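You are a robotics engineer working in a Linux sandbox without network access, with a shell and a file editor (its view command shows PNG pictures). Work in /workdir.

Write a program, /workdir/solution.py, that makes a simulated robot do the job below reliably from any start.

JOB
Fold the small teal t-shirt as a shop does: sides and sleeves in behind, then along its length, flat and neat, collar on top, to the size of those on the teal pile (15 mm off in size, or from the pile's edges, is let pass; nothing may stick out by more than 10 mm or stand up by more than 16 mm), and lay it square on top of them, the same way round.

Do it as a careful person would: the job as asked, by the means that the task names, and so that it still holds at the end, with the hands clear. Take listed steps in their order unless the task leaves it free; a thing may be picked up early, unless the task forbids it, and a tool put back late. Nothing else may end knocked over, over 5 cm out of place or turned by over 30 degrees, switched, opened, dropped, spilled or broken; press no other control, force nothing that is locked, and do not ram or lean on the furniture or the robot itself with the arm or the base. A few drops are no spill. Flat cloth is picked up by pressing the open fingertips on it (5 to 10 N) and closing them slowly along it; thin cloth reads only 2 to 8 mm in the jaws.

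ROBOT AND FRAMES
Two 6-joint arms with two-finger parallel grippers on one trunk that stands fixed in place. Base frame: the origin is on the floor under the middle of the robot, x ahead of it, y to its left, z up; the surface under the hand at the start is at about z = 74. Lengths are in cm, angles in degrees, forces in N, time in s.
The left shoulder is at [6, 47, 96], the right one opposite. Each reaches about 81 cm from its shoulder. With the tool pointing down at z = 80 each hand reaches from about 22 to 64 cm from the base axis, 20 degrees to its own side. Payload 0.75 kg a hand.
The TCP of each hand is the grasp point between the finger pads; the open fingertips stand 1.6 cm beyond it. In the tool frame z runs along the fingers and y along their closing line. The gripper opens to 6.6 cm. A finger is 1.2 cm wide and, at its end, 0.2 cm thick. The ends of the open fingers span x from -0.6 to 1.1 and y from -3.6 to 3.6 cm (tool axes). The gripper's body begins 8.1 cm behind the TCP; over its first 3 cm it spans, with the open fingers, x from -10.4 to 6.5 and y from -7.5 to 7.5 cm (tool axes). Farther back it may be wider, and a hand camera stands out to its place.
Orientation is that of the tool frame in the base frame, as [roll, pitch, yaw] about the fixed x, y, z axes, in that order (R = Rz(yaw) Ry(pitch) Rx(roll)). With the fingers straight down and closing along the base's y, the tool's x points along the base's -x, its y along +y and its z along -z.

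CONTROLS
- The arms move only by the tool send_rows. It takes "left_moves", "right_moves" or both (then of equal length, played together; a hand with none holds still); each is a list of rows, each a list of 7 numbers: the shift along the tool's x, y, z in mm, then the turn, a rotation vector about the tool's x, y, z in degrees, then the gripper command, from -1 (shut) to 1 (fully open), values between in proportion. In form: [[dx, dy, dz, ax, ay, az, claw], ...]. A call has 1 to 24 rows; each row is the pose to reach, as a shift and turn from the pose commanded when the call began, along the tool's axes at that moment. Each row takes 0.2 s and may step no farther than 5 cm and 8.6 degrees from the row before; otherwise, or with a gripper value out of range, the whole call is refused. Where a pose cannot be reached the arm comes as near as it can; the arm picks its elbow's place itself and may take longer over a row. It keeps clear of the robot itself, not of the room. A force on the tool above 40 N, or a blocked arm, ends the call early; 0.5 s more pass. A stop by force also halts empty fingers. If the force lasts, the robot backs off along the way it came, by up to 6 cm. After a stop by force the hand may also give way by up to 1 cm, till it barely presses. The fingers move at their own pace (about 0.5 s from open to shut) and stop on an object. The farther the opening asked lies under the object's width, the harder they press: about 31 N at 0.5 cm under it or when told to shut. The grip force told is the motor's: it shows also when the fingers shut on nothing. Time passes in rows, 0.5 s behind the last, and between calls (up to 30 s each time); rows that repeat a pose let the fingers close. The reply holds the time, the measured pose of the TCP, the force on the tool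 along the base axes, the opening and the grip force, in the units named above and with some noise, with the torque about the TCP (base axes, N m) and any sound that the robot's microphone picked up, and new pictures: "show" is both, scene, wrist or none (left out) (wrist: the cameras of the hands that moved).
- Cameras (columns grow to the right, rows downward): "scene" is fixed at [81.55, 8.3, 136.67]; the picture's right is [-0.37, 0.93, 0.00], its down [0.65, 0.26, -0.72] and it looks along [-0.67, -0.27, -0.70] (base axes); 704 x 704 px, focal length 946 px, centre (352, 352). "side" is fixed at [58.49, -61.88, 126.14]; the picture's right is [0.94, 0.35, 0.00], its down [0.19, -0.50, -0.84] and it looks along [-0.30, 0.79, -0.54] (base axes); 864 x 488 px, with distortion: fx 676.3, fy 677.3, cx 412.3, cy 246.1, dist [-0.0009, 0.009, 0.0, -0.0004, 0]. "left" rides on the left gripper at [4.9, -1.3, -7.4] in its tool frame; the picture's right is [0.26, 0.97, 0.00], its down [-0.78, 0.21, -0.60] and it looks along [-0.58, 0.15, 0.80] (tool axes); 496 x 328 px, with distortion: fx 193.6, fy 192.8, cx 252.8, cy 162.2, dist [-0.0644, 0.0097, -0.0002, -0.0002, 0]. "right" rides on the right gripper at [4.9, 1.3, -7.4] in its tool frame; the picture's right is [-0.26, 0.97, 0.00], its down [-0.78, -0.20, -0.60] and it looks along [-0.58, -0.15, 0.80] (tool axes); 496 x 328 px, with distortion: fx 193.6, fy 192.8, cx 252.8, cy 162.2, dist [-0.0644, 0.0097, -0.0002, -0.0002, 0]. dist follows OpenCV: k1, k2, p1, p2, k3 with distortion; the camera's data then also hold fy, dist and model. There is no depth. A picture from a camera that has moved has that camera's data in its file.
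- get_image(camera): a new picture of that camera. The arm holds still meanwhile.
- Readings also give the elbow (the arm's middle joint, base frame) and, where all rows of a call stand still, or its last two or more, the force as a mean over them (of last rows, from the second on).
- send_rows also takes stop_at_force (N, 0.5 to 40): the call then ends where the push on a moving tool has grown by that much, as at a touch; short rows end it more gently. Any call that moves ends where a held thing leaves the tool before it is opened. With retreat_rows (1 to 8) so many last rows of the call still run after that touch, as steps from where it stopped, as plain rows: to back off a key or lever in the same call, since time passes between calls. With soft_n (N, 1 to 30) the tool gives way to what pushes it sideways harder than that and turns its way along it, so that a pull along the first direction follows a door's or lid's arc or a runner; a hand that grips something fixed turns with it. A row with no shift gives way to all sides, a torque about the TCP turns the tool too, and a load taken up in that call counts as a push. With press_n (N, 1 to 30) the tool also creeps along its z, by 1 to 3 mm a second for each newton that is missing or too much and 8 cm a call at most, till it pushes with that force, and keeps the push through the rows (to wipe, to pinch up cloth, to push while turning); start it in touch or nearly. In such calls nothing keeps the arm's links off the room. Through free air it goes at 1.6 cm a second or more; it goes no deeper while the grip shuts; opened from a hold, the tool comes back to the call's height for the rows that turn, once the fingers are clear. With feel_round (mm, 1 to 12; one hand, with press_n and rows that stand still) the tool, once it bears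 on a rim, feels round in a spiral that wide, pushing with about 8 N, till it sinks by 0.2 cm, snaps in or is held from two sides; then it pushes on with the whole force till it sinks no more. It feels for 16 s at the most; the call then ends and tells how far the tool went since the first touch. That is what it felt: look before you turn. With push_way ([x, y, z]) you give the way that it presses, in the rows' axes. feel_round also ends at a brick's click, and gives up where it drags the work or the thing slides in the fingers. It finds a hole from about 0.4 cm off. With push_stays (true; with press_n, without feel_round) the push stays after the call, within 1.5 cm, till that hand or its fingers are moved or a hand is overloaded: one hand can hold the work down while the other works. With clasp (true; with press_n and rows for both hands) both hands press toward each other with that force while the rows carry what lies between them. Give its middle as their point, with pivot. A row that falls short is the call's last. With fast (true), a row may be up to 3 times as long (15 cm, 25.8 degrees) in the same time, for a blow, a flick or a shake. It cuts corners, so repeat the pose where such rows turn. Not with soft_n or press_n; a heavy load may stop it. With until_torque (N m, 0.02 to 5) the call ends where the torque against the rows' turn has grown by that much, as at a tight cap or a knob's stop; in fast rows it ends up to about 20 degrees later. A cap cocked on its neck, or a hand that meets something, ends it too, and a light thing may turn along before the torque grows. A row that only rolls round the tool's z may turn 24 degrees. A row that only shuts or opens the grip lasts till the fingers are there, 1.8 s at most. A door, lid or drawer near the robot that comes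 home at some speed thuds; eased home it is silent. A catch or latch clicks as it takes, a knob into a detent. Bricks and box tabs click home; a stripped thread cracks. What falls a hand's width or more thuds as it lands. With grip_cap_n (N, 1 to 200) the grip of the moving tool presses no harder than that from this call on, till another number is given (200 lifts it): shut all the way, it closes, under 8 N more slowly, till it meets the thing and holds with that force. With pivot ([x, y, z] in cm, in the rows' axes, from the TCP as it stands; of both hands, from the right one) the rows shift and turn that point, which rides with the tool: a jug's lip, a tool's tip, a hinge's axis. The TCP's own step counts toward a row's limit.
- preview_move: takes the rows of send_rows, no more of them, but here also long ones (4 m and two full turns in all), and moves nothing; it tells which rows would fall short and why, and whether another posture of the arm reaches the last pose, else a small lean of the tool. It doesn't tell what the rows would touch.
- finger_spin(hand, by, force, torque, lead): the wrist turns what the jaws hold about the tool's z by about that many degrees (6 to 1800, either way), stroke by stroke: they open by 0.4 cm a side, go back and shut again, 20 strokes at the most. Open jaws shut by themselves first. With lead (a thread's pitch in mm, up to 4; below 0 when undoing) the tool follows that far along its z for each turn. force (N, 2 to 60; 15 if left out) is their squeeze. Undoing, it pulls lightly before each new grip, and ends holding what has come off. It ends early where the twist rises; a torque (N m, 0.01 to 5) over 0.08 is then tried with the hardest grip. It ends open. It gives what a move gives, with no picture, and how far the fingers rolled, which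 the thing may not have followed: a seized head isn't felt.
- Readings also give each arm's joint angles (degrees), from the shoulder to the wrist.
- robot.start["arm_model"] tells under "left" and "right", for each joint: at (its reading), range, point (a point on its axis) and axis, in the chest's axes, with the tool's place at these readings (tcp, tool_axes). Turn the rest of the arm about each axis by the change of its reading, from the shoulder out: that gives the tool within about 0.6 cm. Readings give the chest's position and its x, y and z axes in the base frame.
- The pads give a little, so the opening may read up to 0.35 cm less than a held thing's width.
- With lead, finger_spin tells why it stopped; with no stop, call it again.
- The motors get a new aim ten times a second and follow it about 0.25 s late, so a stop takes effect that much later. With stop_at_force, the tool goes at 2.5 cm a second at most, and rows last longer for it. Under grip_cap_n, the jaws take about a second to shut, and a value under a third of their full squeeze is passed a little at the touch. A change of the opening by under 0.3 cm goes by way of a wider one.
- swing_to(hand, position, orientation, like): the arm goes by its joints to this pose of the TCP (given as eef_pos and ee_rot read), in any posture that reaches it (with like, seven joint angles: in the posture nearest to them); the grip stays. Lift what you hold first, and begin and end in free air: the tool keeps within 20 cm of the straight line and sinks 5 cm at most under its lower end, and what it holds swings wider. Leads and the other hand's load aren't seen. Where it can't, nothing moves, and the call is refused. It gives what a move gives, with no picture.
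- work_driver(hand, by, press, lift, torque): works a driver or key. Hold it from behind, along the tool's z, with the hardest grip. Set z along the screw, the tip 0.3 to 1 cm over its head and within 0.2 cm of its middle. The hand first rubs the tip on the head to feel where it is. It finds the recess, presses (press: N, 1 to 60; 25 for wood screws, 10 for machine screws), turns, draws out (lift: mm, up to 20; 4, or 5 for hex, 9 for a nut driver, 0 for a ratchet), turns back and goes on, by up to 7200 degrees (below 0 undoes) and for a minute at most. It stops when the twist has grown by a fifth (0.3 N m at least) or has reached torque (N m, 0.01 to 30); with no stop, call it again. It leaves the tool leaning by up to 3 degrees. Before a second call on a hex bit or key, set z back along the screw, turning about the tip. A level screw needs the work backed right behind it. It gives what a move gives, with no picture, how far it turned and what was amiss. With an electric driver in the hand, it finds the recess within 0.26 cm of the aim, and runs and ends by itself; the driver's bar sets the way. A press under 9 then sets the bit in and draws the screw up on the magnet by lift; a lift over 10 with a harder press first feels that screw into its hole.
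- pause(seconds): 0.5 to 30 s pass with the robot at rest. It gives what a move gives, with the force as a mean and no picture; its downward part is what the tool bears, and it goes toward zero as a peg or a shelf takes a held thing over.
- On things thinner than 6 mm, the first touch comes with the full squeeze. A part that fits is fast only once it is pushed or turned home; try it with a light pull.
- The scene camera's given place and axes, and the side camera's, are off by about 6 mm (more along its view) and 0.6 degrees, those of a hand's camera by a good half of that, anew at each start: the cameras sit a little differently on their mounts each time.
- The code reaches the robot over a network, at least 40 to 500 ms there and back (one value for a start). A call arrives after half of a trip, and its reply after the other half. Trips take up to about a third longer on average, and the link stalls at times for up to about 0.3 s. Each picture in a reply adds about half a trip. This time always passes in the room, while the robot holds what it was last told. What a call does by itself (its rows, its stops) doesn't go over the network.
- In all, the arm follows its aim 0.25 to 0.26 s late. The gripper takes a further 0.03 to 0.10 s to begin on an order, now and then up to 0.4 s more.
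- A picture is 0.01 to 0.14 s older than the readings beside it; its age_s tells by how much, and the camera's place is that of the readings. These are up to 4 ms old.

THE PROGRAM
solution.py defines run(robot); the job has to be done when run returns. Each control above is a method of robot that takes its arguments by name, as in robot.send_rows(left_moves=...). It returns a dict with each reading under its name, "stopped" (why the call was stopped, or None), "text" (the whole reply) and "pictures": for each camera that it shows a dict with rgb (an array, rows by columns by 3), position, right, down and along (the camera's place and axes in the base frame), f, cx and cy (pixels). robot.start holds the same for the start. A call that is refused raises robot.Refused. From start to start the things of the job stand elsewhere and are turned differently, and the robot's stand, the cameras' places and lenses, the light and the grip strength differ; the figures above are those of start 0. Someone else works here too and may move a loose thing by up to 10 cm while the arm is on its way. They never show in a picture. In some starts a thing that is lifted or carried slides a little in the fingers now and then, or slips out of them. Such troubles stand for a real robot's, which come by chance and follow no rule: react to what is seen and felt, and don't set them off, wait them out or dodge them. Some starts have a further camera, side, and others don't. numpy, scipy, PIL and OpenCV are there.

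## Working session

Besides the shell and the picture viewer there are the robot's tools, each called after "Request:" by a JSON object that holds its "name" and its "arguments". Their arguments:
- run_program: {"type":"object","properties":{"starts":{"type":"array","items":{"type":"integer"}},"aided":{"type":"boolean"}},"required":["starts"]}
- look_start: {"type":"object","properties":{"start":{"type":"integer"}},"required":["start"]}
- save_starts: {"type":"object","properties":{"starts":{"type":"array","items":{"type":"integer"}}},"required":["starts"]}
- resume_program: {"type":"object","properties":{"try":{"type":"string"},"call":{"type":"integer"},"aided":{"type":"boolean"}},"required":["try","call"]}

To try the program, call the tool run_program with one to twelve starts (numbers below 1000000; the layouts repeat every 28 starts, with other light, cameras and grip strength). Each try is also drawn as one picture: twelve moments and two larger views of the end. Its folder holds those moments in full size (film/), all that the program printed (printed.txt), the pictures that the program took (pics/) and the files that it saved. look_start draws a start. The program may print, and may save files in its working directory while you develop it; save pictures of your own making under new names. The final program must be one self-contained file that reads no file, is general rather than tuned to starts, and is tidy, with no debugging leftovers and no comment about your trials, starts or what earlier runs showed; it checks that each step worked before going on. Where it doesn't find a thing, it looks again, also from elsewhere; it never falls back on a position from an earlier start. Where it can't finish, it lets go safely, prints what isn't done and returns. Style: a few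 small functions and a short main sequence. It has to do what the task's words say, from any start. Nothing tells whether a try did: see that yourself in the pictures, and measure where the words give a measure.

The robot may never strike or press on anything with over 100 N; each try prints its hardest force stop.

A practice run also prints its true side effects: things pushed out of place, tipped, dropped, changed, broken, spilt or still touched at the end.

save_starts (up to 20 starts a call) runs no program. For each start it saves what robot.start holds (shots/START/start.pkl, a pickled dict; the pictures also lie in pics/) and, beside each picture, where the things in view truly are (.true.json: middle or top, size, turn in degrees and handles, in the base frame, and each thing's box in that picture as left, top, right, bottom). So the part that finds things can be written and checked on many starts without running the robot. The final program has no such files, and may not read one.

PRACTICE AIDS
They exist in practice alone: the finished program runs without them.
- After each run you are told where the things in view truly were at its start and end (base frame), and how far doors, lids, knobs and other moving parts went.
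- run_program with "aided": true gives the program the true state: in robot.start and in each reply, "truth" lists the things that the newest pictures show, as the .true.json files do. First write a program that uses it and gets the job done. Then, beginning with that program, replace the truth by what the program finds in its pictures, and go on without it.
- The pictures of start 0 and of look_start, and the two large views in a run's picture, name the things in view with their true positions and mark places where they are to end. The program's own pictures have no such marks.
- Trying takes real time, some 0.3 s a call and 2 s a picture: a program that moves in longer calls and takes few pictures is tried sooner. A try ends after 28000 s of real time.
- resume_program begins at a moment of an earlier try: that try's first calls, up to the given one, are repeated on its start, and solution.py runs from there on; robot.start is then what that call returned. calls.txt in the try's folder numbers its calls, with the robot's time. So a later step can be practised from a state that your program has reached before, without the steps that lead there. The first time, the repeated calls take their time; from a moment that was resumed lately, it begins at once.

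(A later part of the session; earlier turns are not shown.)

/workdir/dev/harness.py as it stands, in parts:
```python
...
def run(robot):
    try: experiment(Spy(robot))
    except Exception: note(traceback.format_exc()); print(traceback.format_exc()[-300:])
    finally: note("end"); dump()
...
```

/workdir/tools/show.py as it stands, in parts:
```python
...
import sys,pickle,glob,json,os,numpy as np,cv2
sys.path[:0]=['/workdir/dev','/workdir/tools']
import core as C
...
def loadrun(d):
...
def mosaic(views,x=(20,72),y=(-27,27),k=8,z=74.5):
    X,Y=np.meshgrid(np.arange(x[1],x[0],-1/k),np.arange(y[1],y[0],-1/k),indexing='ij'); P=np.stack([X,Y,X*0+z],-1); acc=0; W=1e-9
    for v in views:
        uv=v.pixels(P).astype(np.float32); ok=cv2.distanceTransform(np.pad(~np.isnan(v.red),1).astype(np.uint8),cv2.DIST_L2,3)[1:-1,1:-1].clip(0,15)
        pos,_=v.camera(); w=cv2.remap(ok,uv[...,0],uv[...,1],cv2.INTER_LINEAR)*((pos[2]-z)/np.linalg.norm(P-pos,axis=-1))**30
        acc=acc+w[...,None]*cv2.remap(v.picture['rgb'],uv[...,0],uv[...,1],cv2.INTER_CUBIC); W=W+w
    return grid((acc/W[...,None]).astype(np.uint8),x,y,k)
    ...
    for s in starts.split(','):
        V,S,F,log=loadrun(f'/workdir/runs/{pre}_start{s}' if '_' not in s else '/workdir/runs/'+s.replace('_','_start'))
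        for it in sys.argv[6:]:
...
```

View /workdir/tmp/a.png

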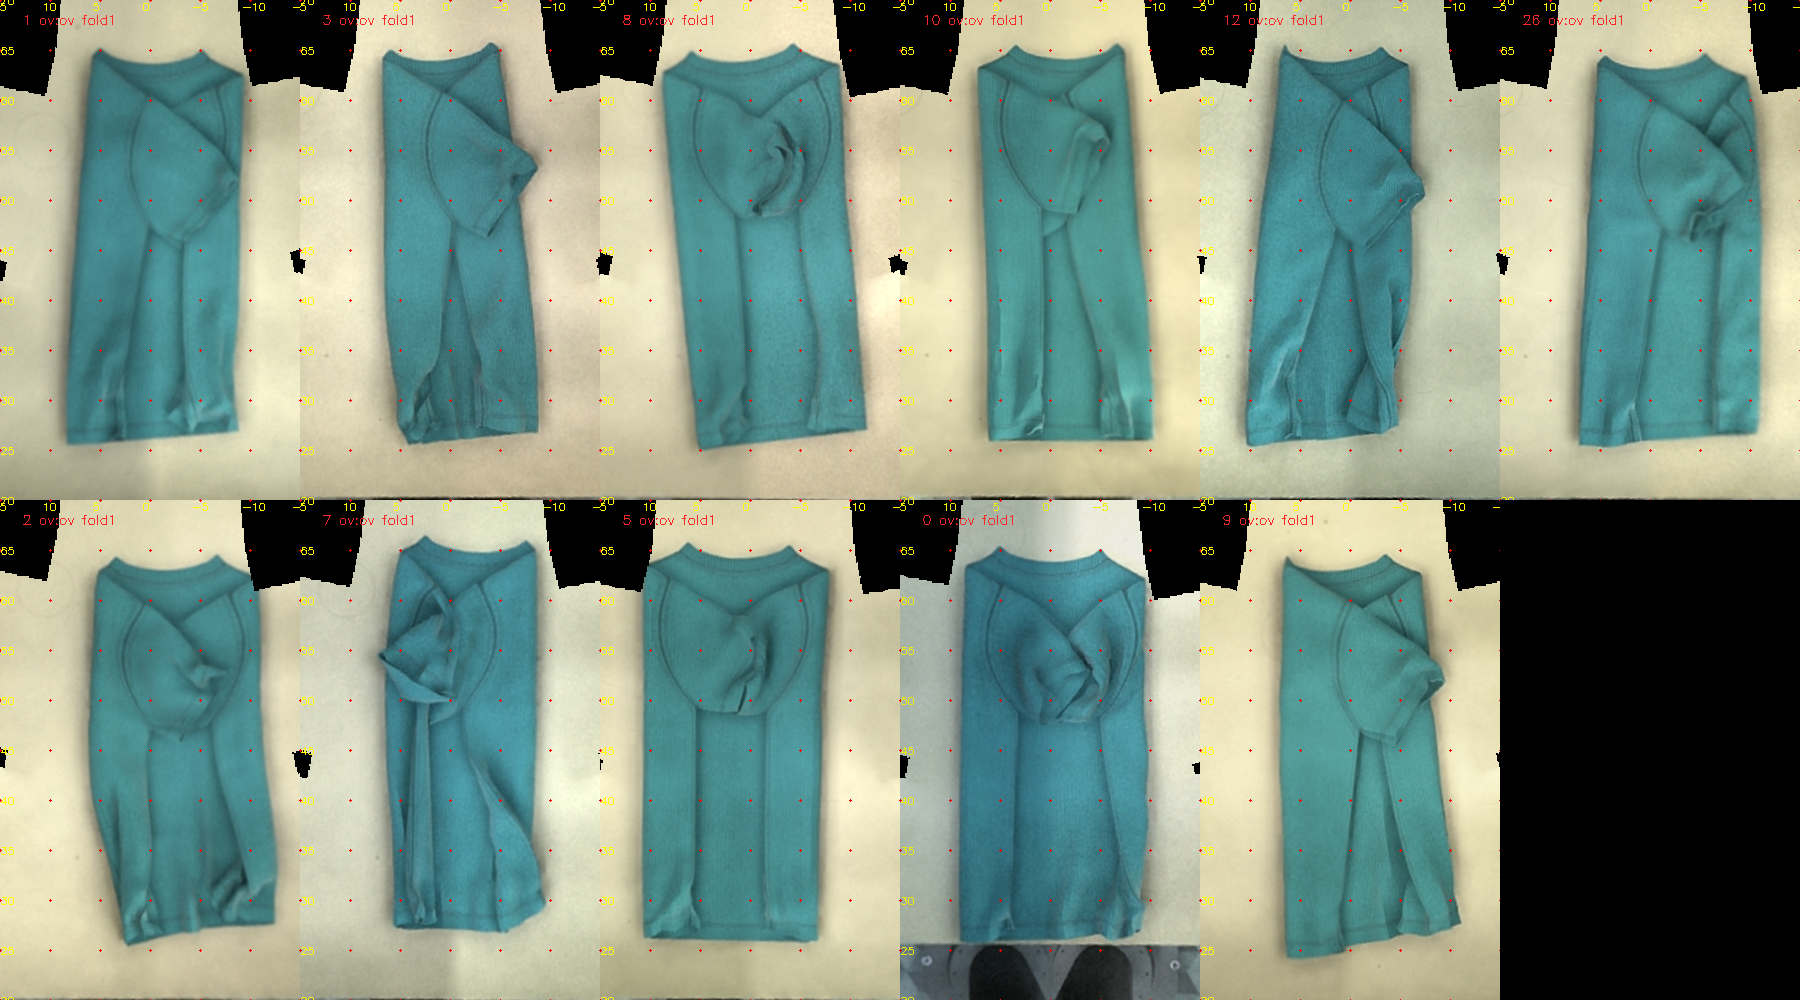

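```bash
cd /workdir && python tools/show.py tmp/a.png 5 380 010 1,3,10,8,12 "hover right:right" "pressed right:right@120,60,400,300" "pinched right:right@120,60,400,300" "hover right+:right"  "pinched right+:right@120,60,400,300"; sed -n 1,30p runs/010_start1/notes.txt | cut -c1-230
```

```text
[0 0s] {'force': 4, 'follow': 1.3, 'spare': 1.3, 'su': 27.0, 'sb': 1.0, 'hu': 1.5, 'hb': 2.2, 'short': (0.8, 0.4), 'lay': (1.3, 0.7), 'roll': 30, 'brush': 2, 'lb': 1.8, 'lin': 2.2, 'ldip': 4, 'pull': 3, 'e': 39.3, 'tb': 4, 'tdip':
[37 76s] survey 0.89065254 [21.72, -3.89, 2.7] [0.32, 0.38, 0.25, 0.33, 0.2, 0.35, 0.29, 0.32, 0.17, 0.23, 0.3, 0.2, 0.18, 0.2, 0.35, 0.4, 0.32, 0.15] [0.32, -0.25, 0.2, -1.87, 1.82, 2.27, 0.12, -0.16, -0.03, 0.4, 0.25, -0.08, -0.
[41 156s] slid t 74.6 l [56.24, 14.43, 80.03] err [0.06, 0.83, -0.07] gap 4.01 Fz -5.8 r [55.87, -12.72, 80.33] err [-0.31, -0.32, 0.23] gap 4.01 Fz -6.2
[41 156s] ov slid t 74.6 l [56.24, 14.43, 80.03] err [0.06, 0.83, -0.07] gap 4.01 Fz -5.8 r [55.87, -12.72, 80.33] err [-0.31, -0.32, 0.23] gap 4.01 Fz -6.2
[47 164s] fit [26.6, -0.02, 0.57] 0.87
[47 164s] fit slid t 82.5 l [53.11, 11.23, 95.82] err [0.11, 0.23, 0.82] gap 6.6 Fz -3.4 r [53.01, -11.33, 95.28] err [0.01, -0.33, 0.28] gap 6.6 Fz -4.3
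[47 164s]       truth [[27.2, -15.1, 74.2], [26.9, 15.0, 74.2], [57.5, 23.2, 74.2], [57.4, -22.7, 74.2]] [65.3, 0.1, 74.2] 74.9
[50 170s] hover right t 91.5 l [28.19, -14.65, 82.08] err [-0.2, -0.12, 0.08] gap 6.6 Fz 0.7 r [53.59, -22.3, 81.97] err [0.06, 0.06, -0.03] gap 6.6 Fz 2.9
[51 171s] edge shift -0.25
[54 184s] pressed right t 95.8 l [28.2, -14.69, 82.11] err [-0.2, -0.16, 0.11] gap 6.6 Fz 0.9 r [53.71, -22.14, 74.04] err [0.05, 0.01, -0.86] gap 2.26 Fz 10.1
[54 184s]       truth [[27.2, -15.1, 74.2], [26.9, 15.0, 74.2], [57.5, 23.2, 74.2], [57.5, -22.6, 74.2]] [65.3, 0.1, 74.2] 74.8
[56 217s] pinched right t 98.7 l [28.2, -14.7, 82.08] err [-0.19, -0.17, 0.08] gap 6.6 Fz 1.5 r [54.43, -21.25, 74.13] err [0.77, 0.9, -0.77] gap 0.05 Fz 6.5
[56 217s]       truth [[27.1, -15.1, 74.2], [27.0, 15.0, 74.2], [57.8, 22.7, 74.2], [57.4, -22.0, 75.1]] [65.1, -0.5, 74.2] 75.7
[57 238s] hover right t 100.8 l [28.2, -14.69, 82.07] err [-0.19, -0.16, 0.07] gap 6.6 Fz 1.0 r [53.31, -21.9, 81.21] err [-0.45, 0.09, -0.79] gap 6.55 Fz -4.7
[58 239s] edge shift -1.0
[61 256s] pressed right t 105.0 l [28.2, -14.69, 82.03] err [-0.19, -0.17, 0.03] gap 6.6 Fz 1.0 r [54.39, -21.09, 74.02] err [0.11, 0.04, -0.88] gap 2.64 Fz 8.2
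[61 256s]       truth [[27.1, -15.1, 74.2], [27.0, 15.0, 74.2], [57.8, 22.7, 74.2], [57.9, -21.3, 74.7]] [65.1, -0.4, 74.2] 75.6
[63 284s] pinched right t 108.1 l [28.19, -14.71, 82.0] err [-0.2, -0.19, 0.0] gap 6.6 Fz 0.9 r [55.44, -20.01, 74.05] err [1.16, 1.12, -0.85] gap 0.24 Fz 8.0
[63 284s]       truth [[27.1, -15.1, 74.2], [27.0, 15.0, 74.2], [57.8, 22.7, 74.2], [58.4, -21.2, 74.6]] [65.1, -0.4, 74.2] 75.7
[64 292s] hover left t 109.7 l [28.31, -14.61, 81.87] err [-0.08, -0.09, -0.13] gap 6.6 Fz -1.4 r [55.47, -20.0, 74.08] err [1.19, 1.14, -0.82] gap 0.24 Fz 6.3
[65 295s] edge shift -0.3
[68 324s] pressed left t 113.9 l [28.81, -14.49, 74.46] err [0.27, -0.22, -0.44] gap 3.53 Fz 8.2 r [55.49, -19.98, 74.05] err [1.21, 1.15, -0.85] gap 0.24 Fz 6.9
[68 324s]       truth [[27.3, -15.2, 74.2], [27.0, 14.9, 74.2], [57.8, 22.7, 74.3], [58.4, -21.2, 74.6]] [65.1, -0.4, 74.2] 75.7
[70 359s] pinched left t 117.6 l [29.32, -13.74, 74.44] err [0.78, 0.53, -0.46] gap 0.22 Fz 7.5 r [55.52, -19.96, 74.07] err [1.24, 1.18, -0.83] gap 0.24 Fz 6.8
[70 359s]       truth [[28.7, -13.3, 74.3], [26.1, 13.5, 74.2], [56.4, 22.4, 74.2], [58.4, -21.3, 74.5]] [64.9, -0.4, 74.2] 75.8
[71 384s] top t 120.8 l [29.94, -7.92, 77.79] err [0.49, 1.27, 0.26] gap 0.22 Fz -5.5 r [54.65, -8.73, 82.29] err [-0.45, 0.21, -0.96] gap 0.24 Fz -2.5
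[74 415s] laid t 123.1 l [29.47, -5.76, 75.7] err [0.06, 0.04, 0.7] gap 0.22 Fz -7.0 r [54.96, 1.27, 76.07] err [-0.03, 0.08, 0.47] gap 0.24 Fz 3.2
[74 415s]       truth [[28.8, -5.9, 75.7], [26.1, 13.5, 74.2], [56.4, 22.4, 74.2], [57.6, 2.1, 77.1]] [64.9, -0.5, 74.2] 77.8
[76 438s] ov fold-1 t 128.5 l [29.31, 17.28, 89.46] err [-0.08, 0.09, 0.46] gap 6.6 Fz -2.1 r [53.48, -16.41, 89.15] err [0.22, -0.04, -0.45] gap 6.6 Fz 0.0
[82 447s] fit [26.29, -1.53, 1.94, 7.59, 9.03] 0.9
```

View /workdir/tmp/a.png

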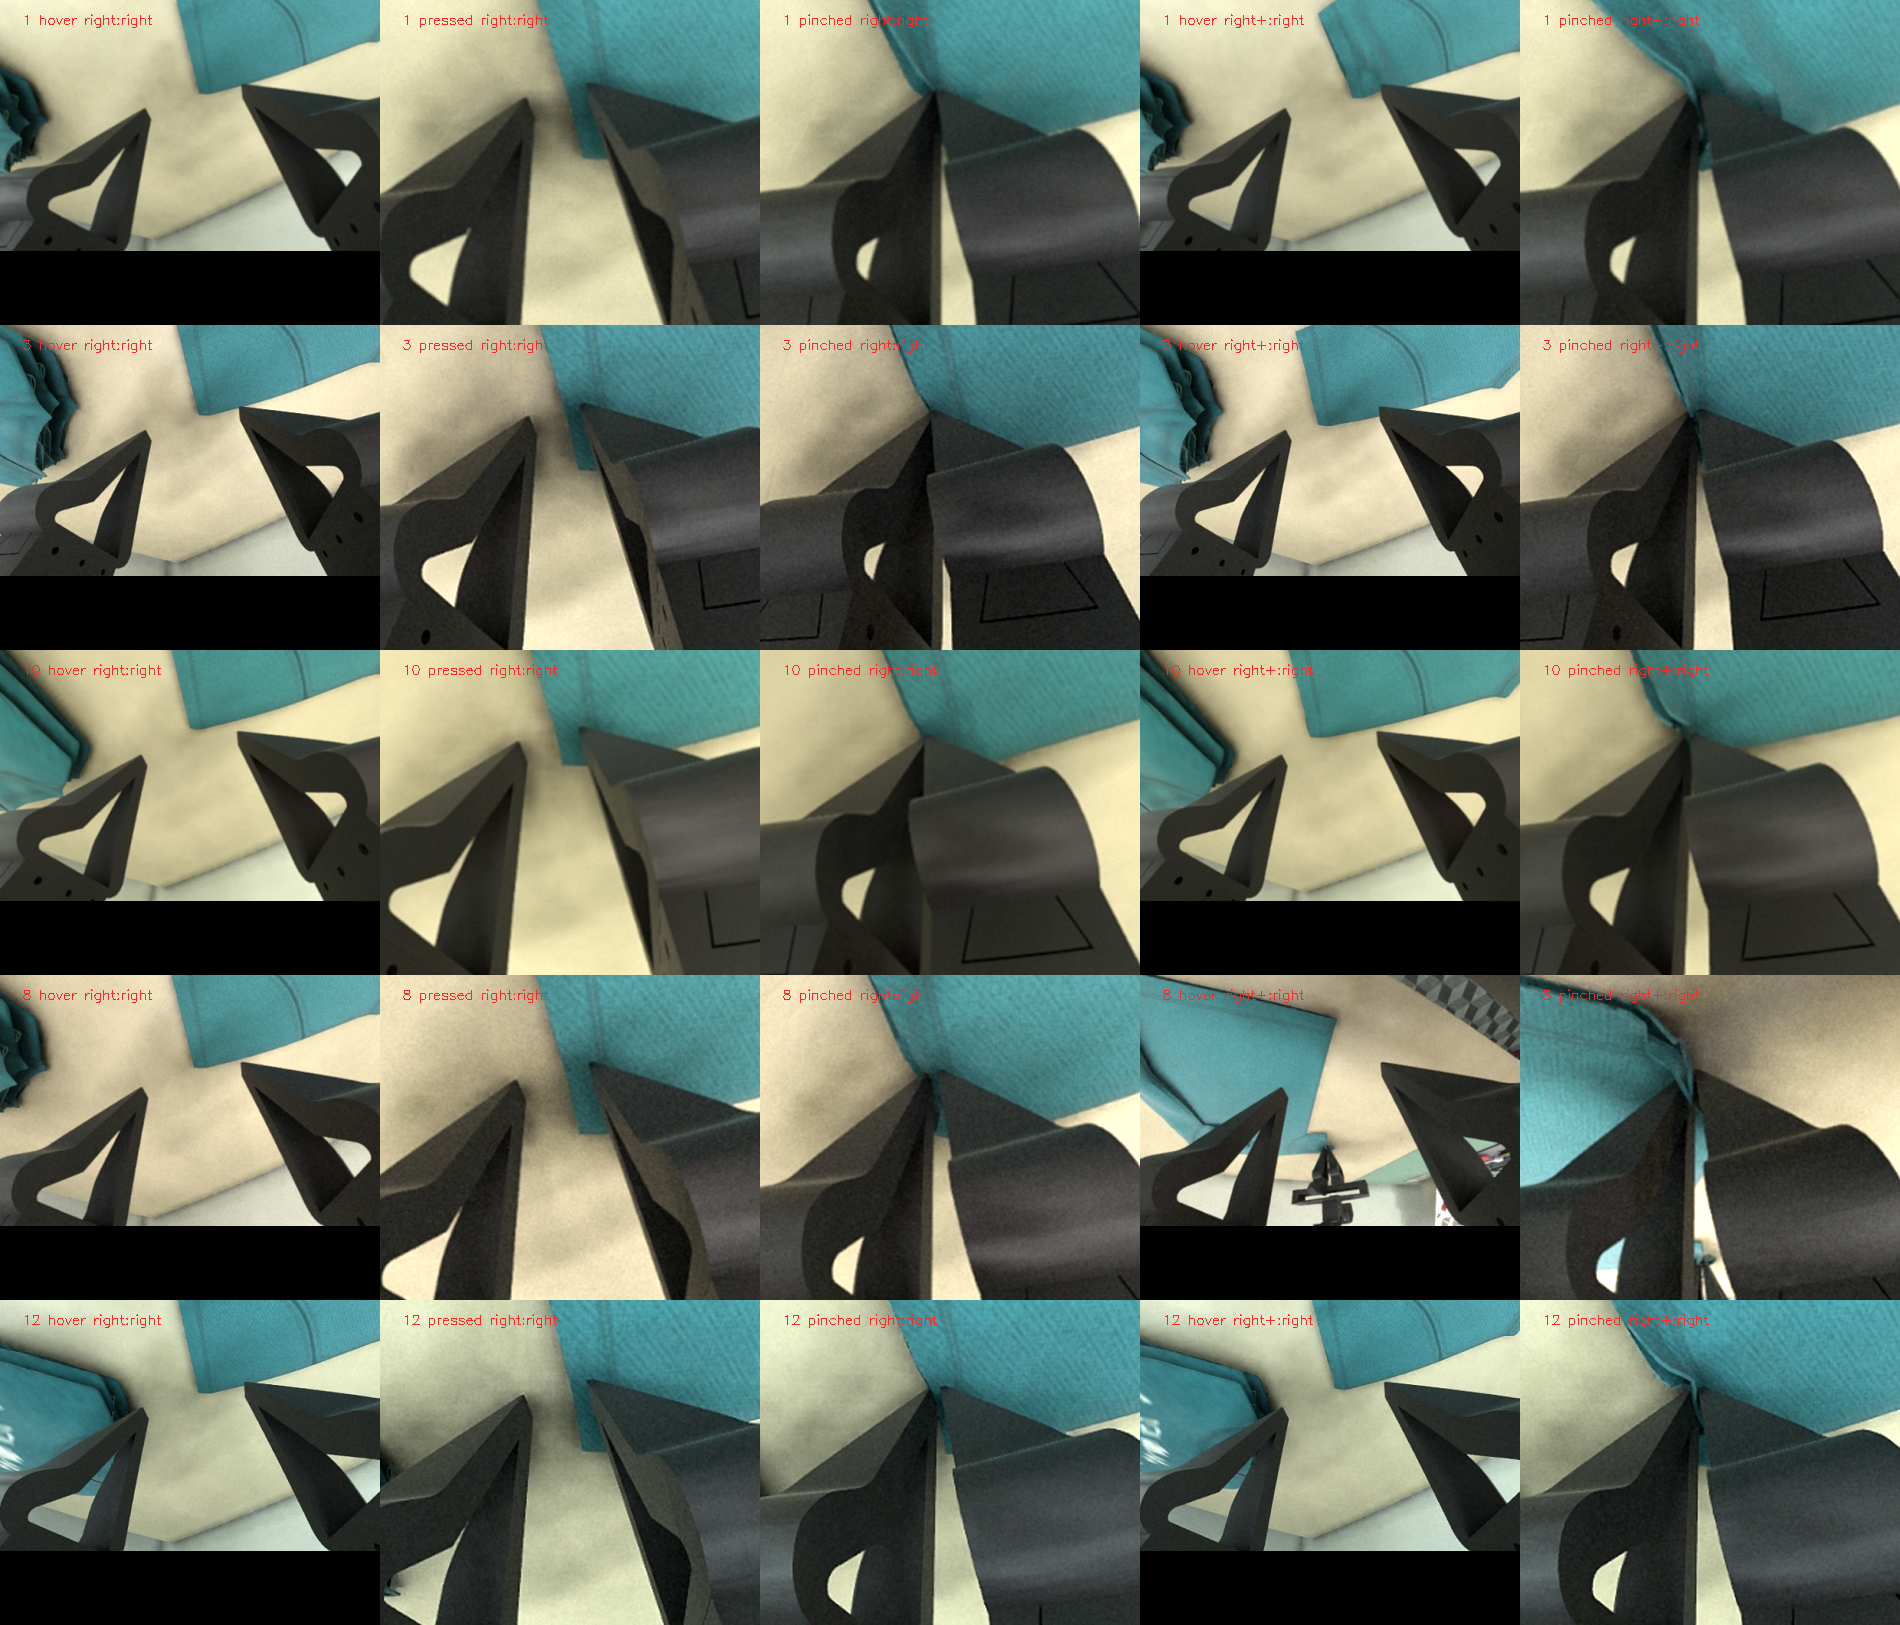

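```bash
cd /workdir && python - <<'E'
import subprocess,cv2,numpy as np
K={1:(34.5,-43.9),8:(35,-37.4),10:(40.2,-38.5),7:(40,-40.5),5:(44.8,-35.6),0:(43.7,-49.2)}
ims=[]
for s,(x,y) in K.items():
    subprocess.run(['python','tools/show.py','tmp/t.png','6','320','010',str(s),'laid3:fix@50,0,75,18','ov:ov packet@34,64,-15,15,75','hung:fix@44,-4,88,20',f'draped:fix@{x},{y},84,18',f'ov:ov end@{x-15},{x+15},{y-15},{y+15},81.5',f'done:fix@{x},{y},79,17'])
    ims.append(cv2.imread('tmp/t.png'))
cv2.imwrite('tmp/a.png',np.vstack(ims))
E
```

```text
(no output)
```

View /workdir/tmp/a.png

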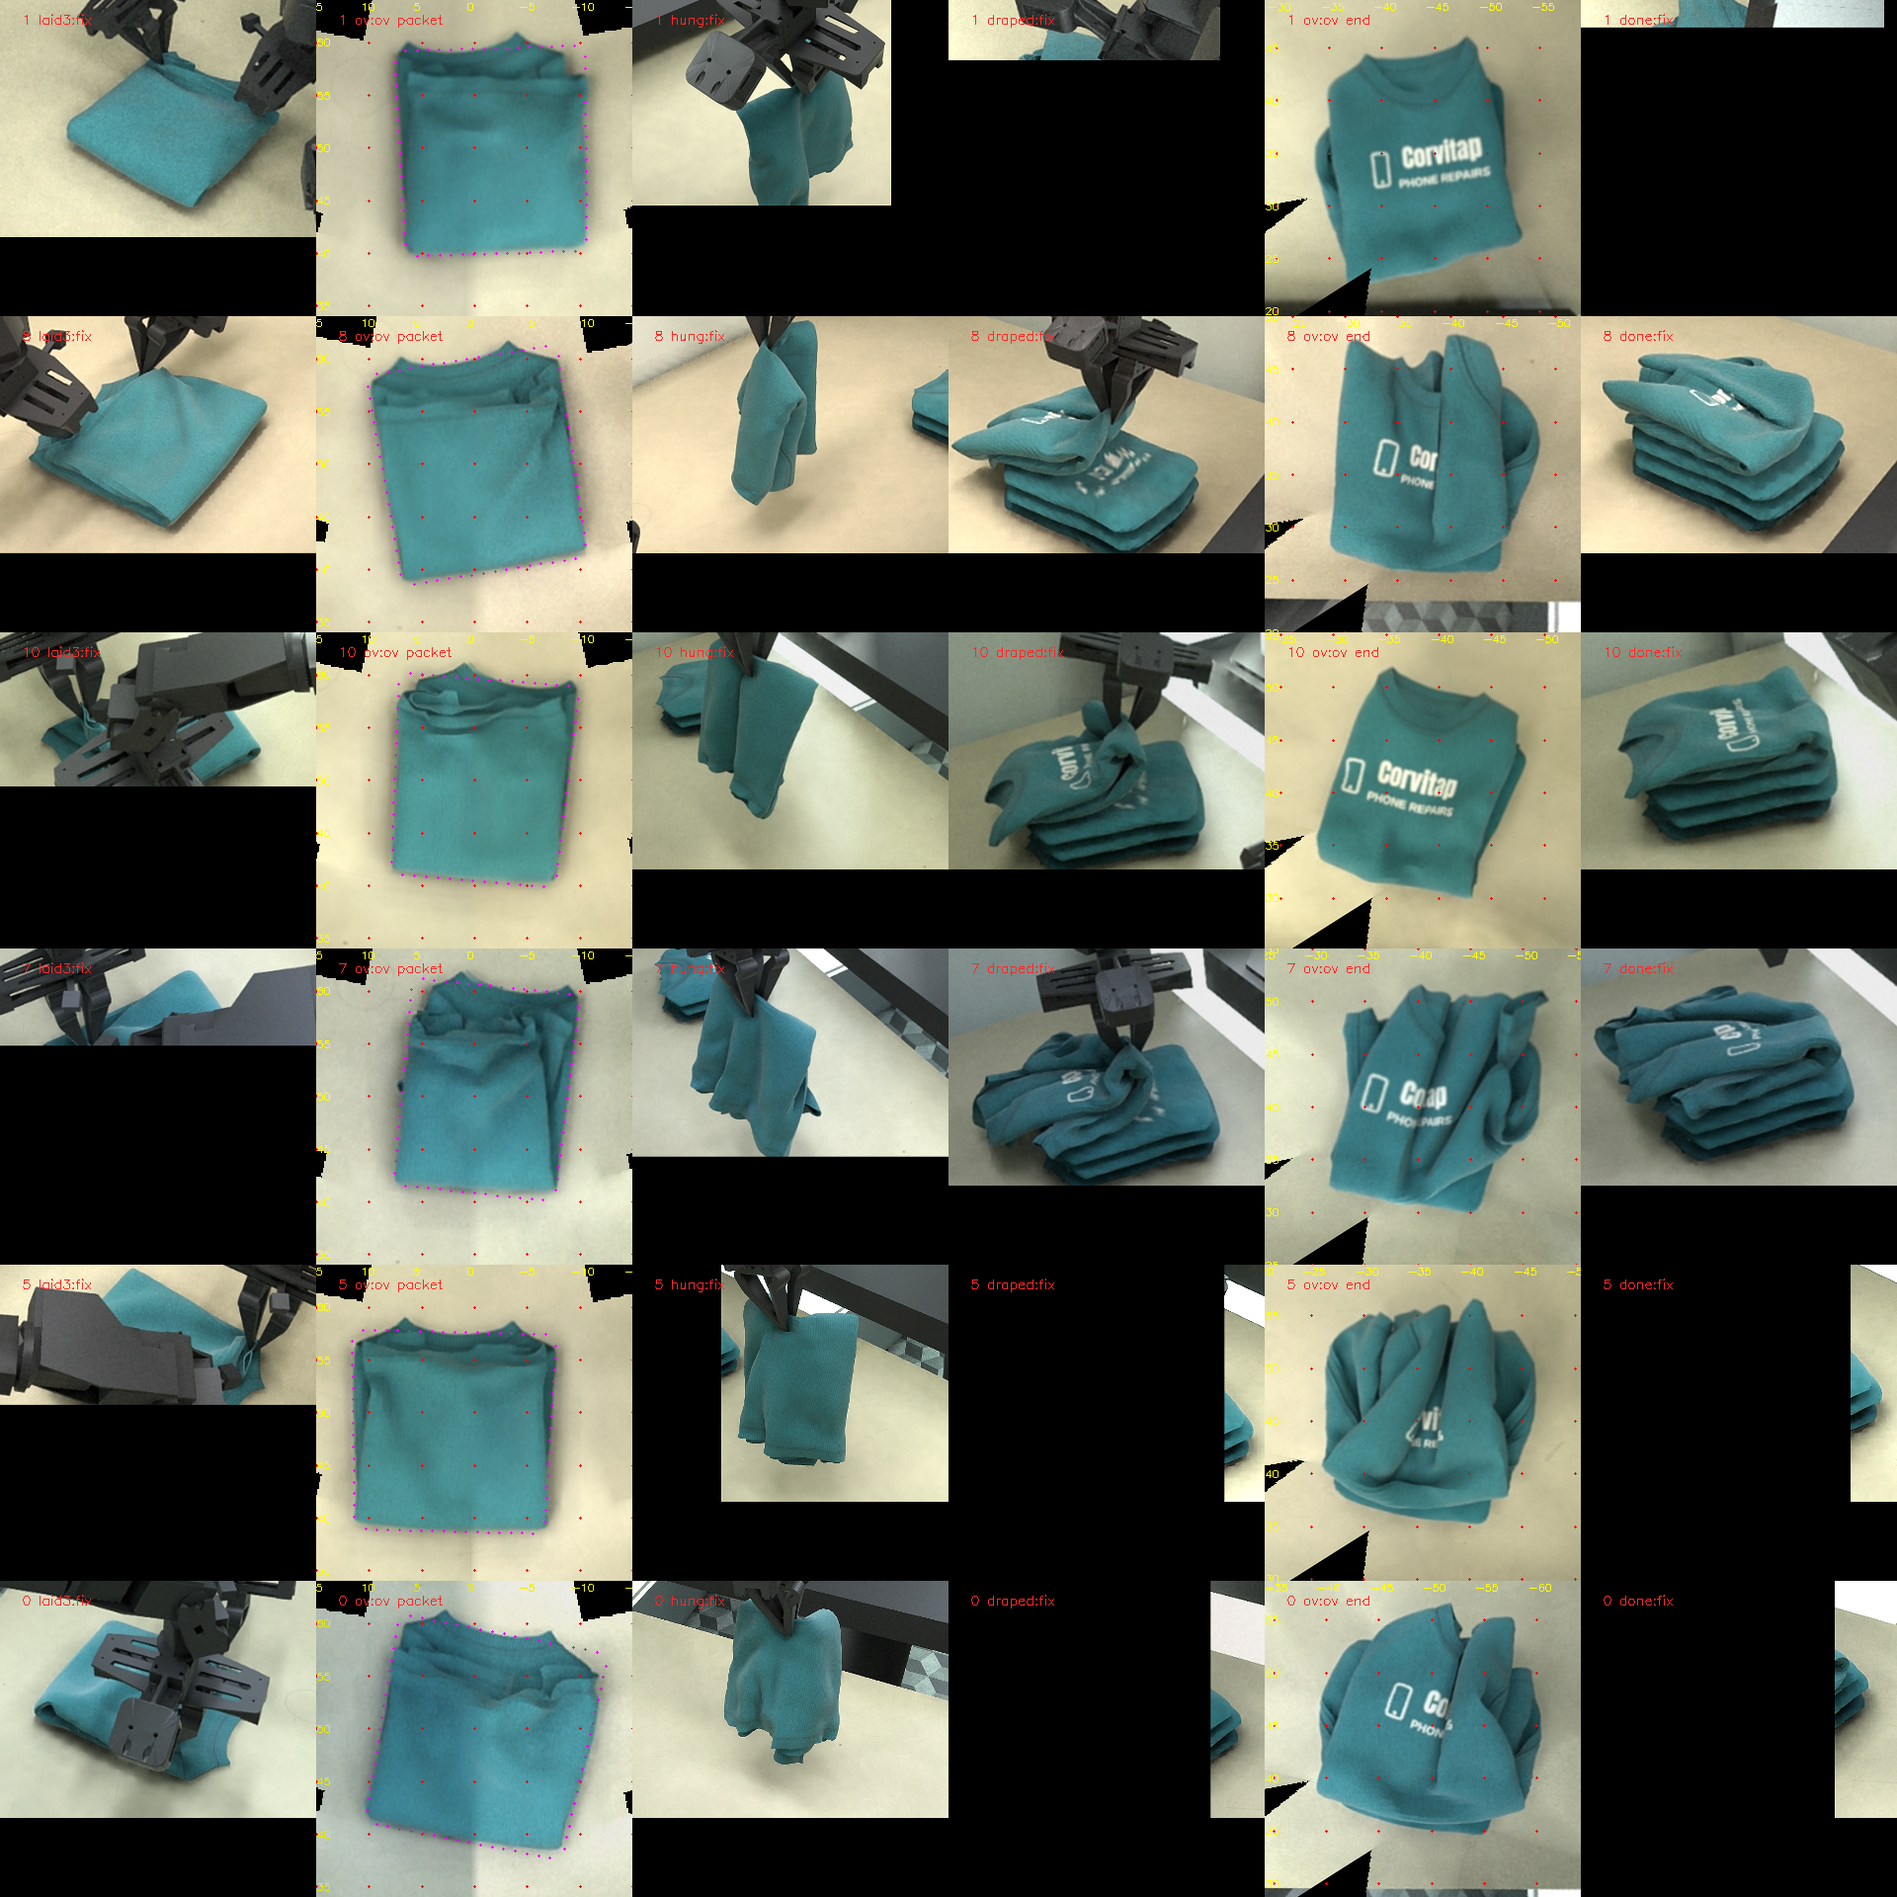

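```bash
cd /workdir && for s in 1 10 5 8; do echo == $s; grep -A1 -E "fit fold|fit packet|\] done" runs/010_start$s/notes.txt | grep truth | awk '{printf "%s ", $NF}'; grep -E "\] (packet|drag|fit \[)" runs/010_start$s/notes.txt | cut -c1-150; done; grep -n "!!" runs/010_start{3,12,9,8,5}/notes.txt | cut -c1-330 | awk 'NR%4==1' | head -12; tail -5 runs/010_start5/calls.txt | cut -c1-200; grep "fit packet" runs/010_start5/notes.txt | cut -c1-60;  grep "fit fold1" runs/010_start5/notes.txt | cut -c1-60
cat > tools/room.py <<'E'
import sys; sys.path[:0]=['/workdir/tools','/workdir/dev']
from show import *
ims=[]
for d in sys.argv[1:]:
    V,S,F,log=loadrun('/workdir/runs/'+d.replace('_','_start'))
    vs=V['start']+V.get('ov pile',[])+V.get('ov end',[])
    im=np.ascontiguousarray(mosaic(vs,(10,100),(-85,35),4,74.0)); cv2.putText(im,d,(30,30),0,0.6,(255,0,0),2); ims.append(im)
cv2.imwrite('/workdir/tmp/a.png',np.vstack([np.hstack(ims[i:i+3]) for i in range(0,len(ims),3)])[...,::-1])
E
python tools/room.py 010_1 010_8 010_10 010_7 010_5 010_0
```

```text
== 1
76.8 77.1 78.5 84.3 [47 164s] fit [26.6, -0.02, 0.57] 0.87
[82 447s] fit [26.29, -1.53, 1.94, 7.59, 9.03] 0.9
[117 731s] fit [25.91, -0.76, 2.45, 7.72, 10.28, 9.69, 5.22] 0.87
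[137 1237s] drag 8.0 [55.98, 1.02, 2.91] 0.53
[151 1414s] packet [37.63, -2.45, 2.91] [39.94, -2.08, 1.71, 8.55, 9.07, 19.47] 0.93
== 10
76.9 76.9 77.9 84.2 [47 164s] fit [26.74, -1.29, 3.03] 0.81
[82 439s] fit [26.08, -2.71, 0.47, 8.24, 5.59] 0.95
[117 718s] fit [25.76, -2.16, 0.61, 8.53, 5.76, 8.21, 9.05] 0.99
[137 1172s] drag 8.0 [55.98, -2.76, -1.25] 0.64
[151 1360s] packet [37.52, -0.71, -1.25] [40.42, 0.1, -4.63, 7.8, 8.59, 19.14] 0.95
== 5
77.7 77.7 77.5 85.7 [47 182s] fit [26.59, 2.21, -1.55] 0.89
[75 471s] fit [26.29, 1.03, -0.04, 8.66, 8.75] 0.92
[110 769s] fit [25.89, 1.94, -0.94, 8.6, 9.09, 8.88, 9.49] 0.97
[130 1231s] drag 7.0 [56.83, 1.7, -1.15] 0.68
[144 1433s] packet [38.34, 2.28, -1.15] [38.68, 2.35, -1.46, 9.01, 9.71, 18.91] 0.93
== 8
77.1 77.5 78.1 84.6 [47 172s] fit [26.46, -1.28, 3.08] 0.87
[75 433s] fit [26.15, -3.29, 5.57, 8.48, 8.94] 0.93
[103 639s] fit [25.8, -3.12, 5.58, 8.61, 9.26, 8.5, 8.67] 0.97
[130 1009s] drag 7.5 [56.12, 0.68, 5.88] 0.57
[144 1167s] packet [37.75, -1.52, 5.88] [39.78, -1.98, 9.06, 8.86, 9.17, 20.31] 0.94
runs/010_start3/notes.txt:51:[106 729s] !! stopped in row 5 (left hand): the held thing left the tool; the commanded pose is now the measured one []
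runs/010_start3/notes.txt:88:[154 1644s] !! None ["left hand out of reach, approached as far as the arm can: row 6 (row 6: the arm would meet the robot's body; short by 1.1 cm and 0.0 degrees)"]
runs/010_start3/notes.txt:98:[164 1790s] !! None ["left hand out of reach, approached as far as the arm can: row 1 (row 1: the arm would meet the robot's body; short by 0.0 cm and 0.0 degrees)"]
runs/010_start12/notes.txt:62:[125 1072s] !! None ["left hand out of reach, approached as far as the arm can: row 1 (row 1: the arm would meet the robot's body; short by 0.0 cm and 0.0 degrees)"]
runs/010_start12/notes.txt:80:[143 1418s] !! None ["left hand out of reach, approached as far as the arm can: row 1 (row 1: the arm would meet the robot's body; short by 0.1 cm and 0.0 degrees)"]
runs/010_start9/notes.txt:20:[64 395s] !! stopped in row 6 (right hand): the held thing left the tool; the commanded pose is now the measured one []
runs/010_start9/notes.txt:66:[128 1056s] !! None ["left hand out of reach, approached as far as the arm can: row 1 (row 1: the arm would meet the robot's body; short by 0.1 cm and 0.0 degrees)"]
runs/010_start9/notes.txt:86:[149 1442s] !! None ["left hand out of reach, approached as far as the arm can: row 2 (row 2: the arm would meet the robot's body; short by 0.0 cm and 0.0 degrees)"]
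runs/010_start8/notes.txt:48:[108 648s] !! None ["left hand out of reach, approached as far as the arm can: row 6 (row 6: the arm would meet the robot's body; short by 0.6 cm and 0.0 degrees)"]
runs/010_start5/notes.txt:62:[123 1037s] !! None ["right hand out of reach, approached as far as the arm can: row 1 (row 1: the arm would meet the robot's body; short by 0.0 cm and 0.0 degrees)"]
192 323.8 s get_image
193 324.4 s get_image
194 328.9 s send_rows
195 329.2 s get_image
196 329.8 s get_image
[146 1438s] fit packet t 240.1 l [52.75, 11.1, 95.04] err [-
[110 769s] fit fold1 t 193.0 l [52.95, 11.27, 95.43] err [-0
```

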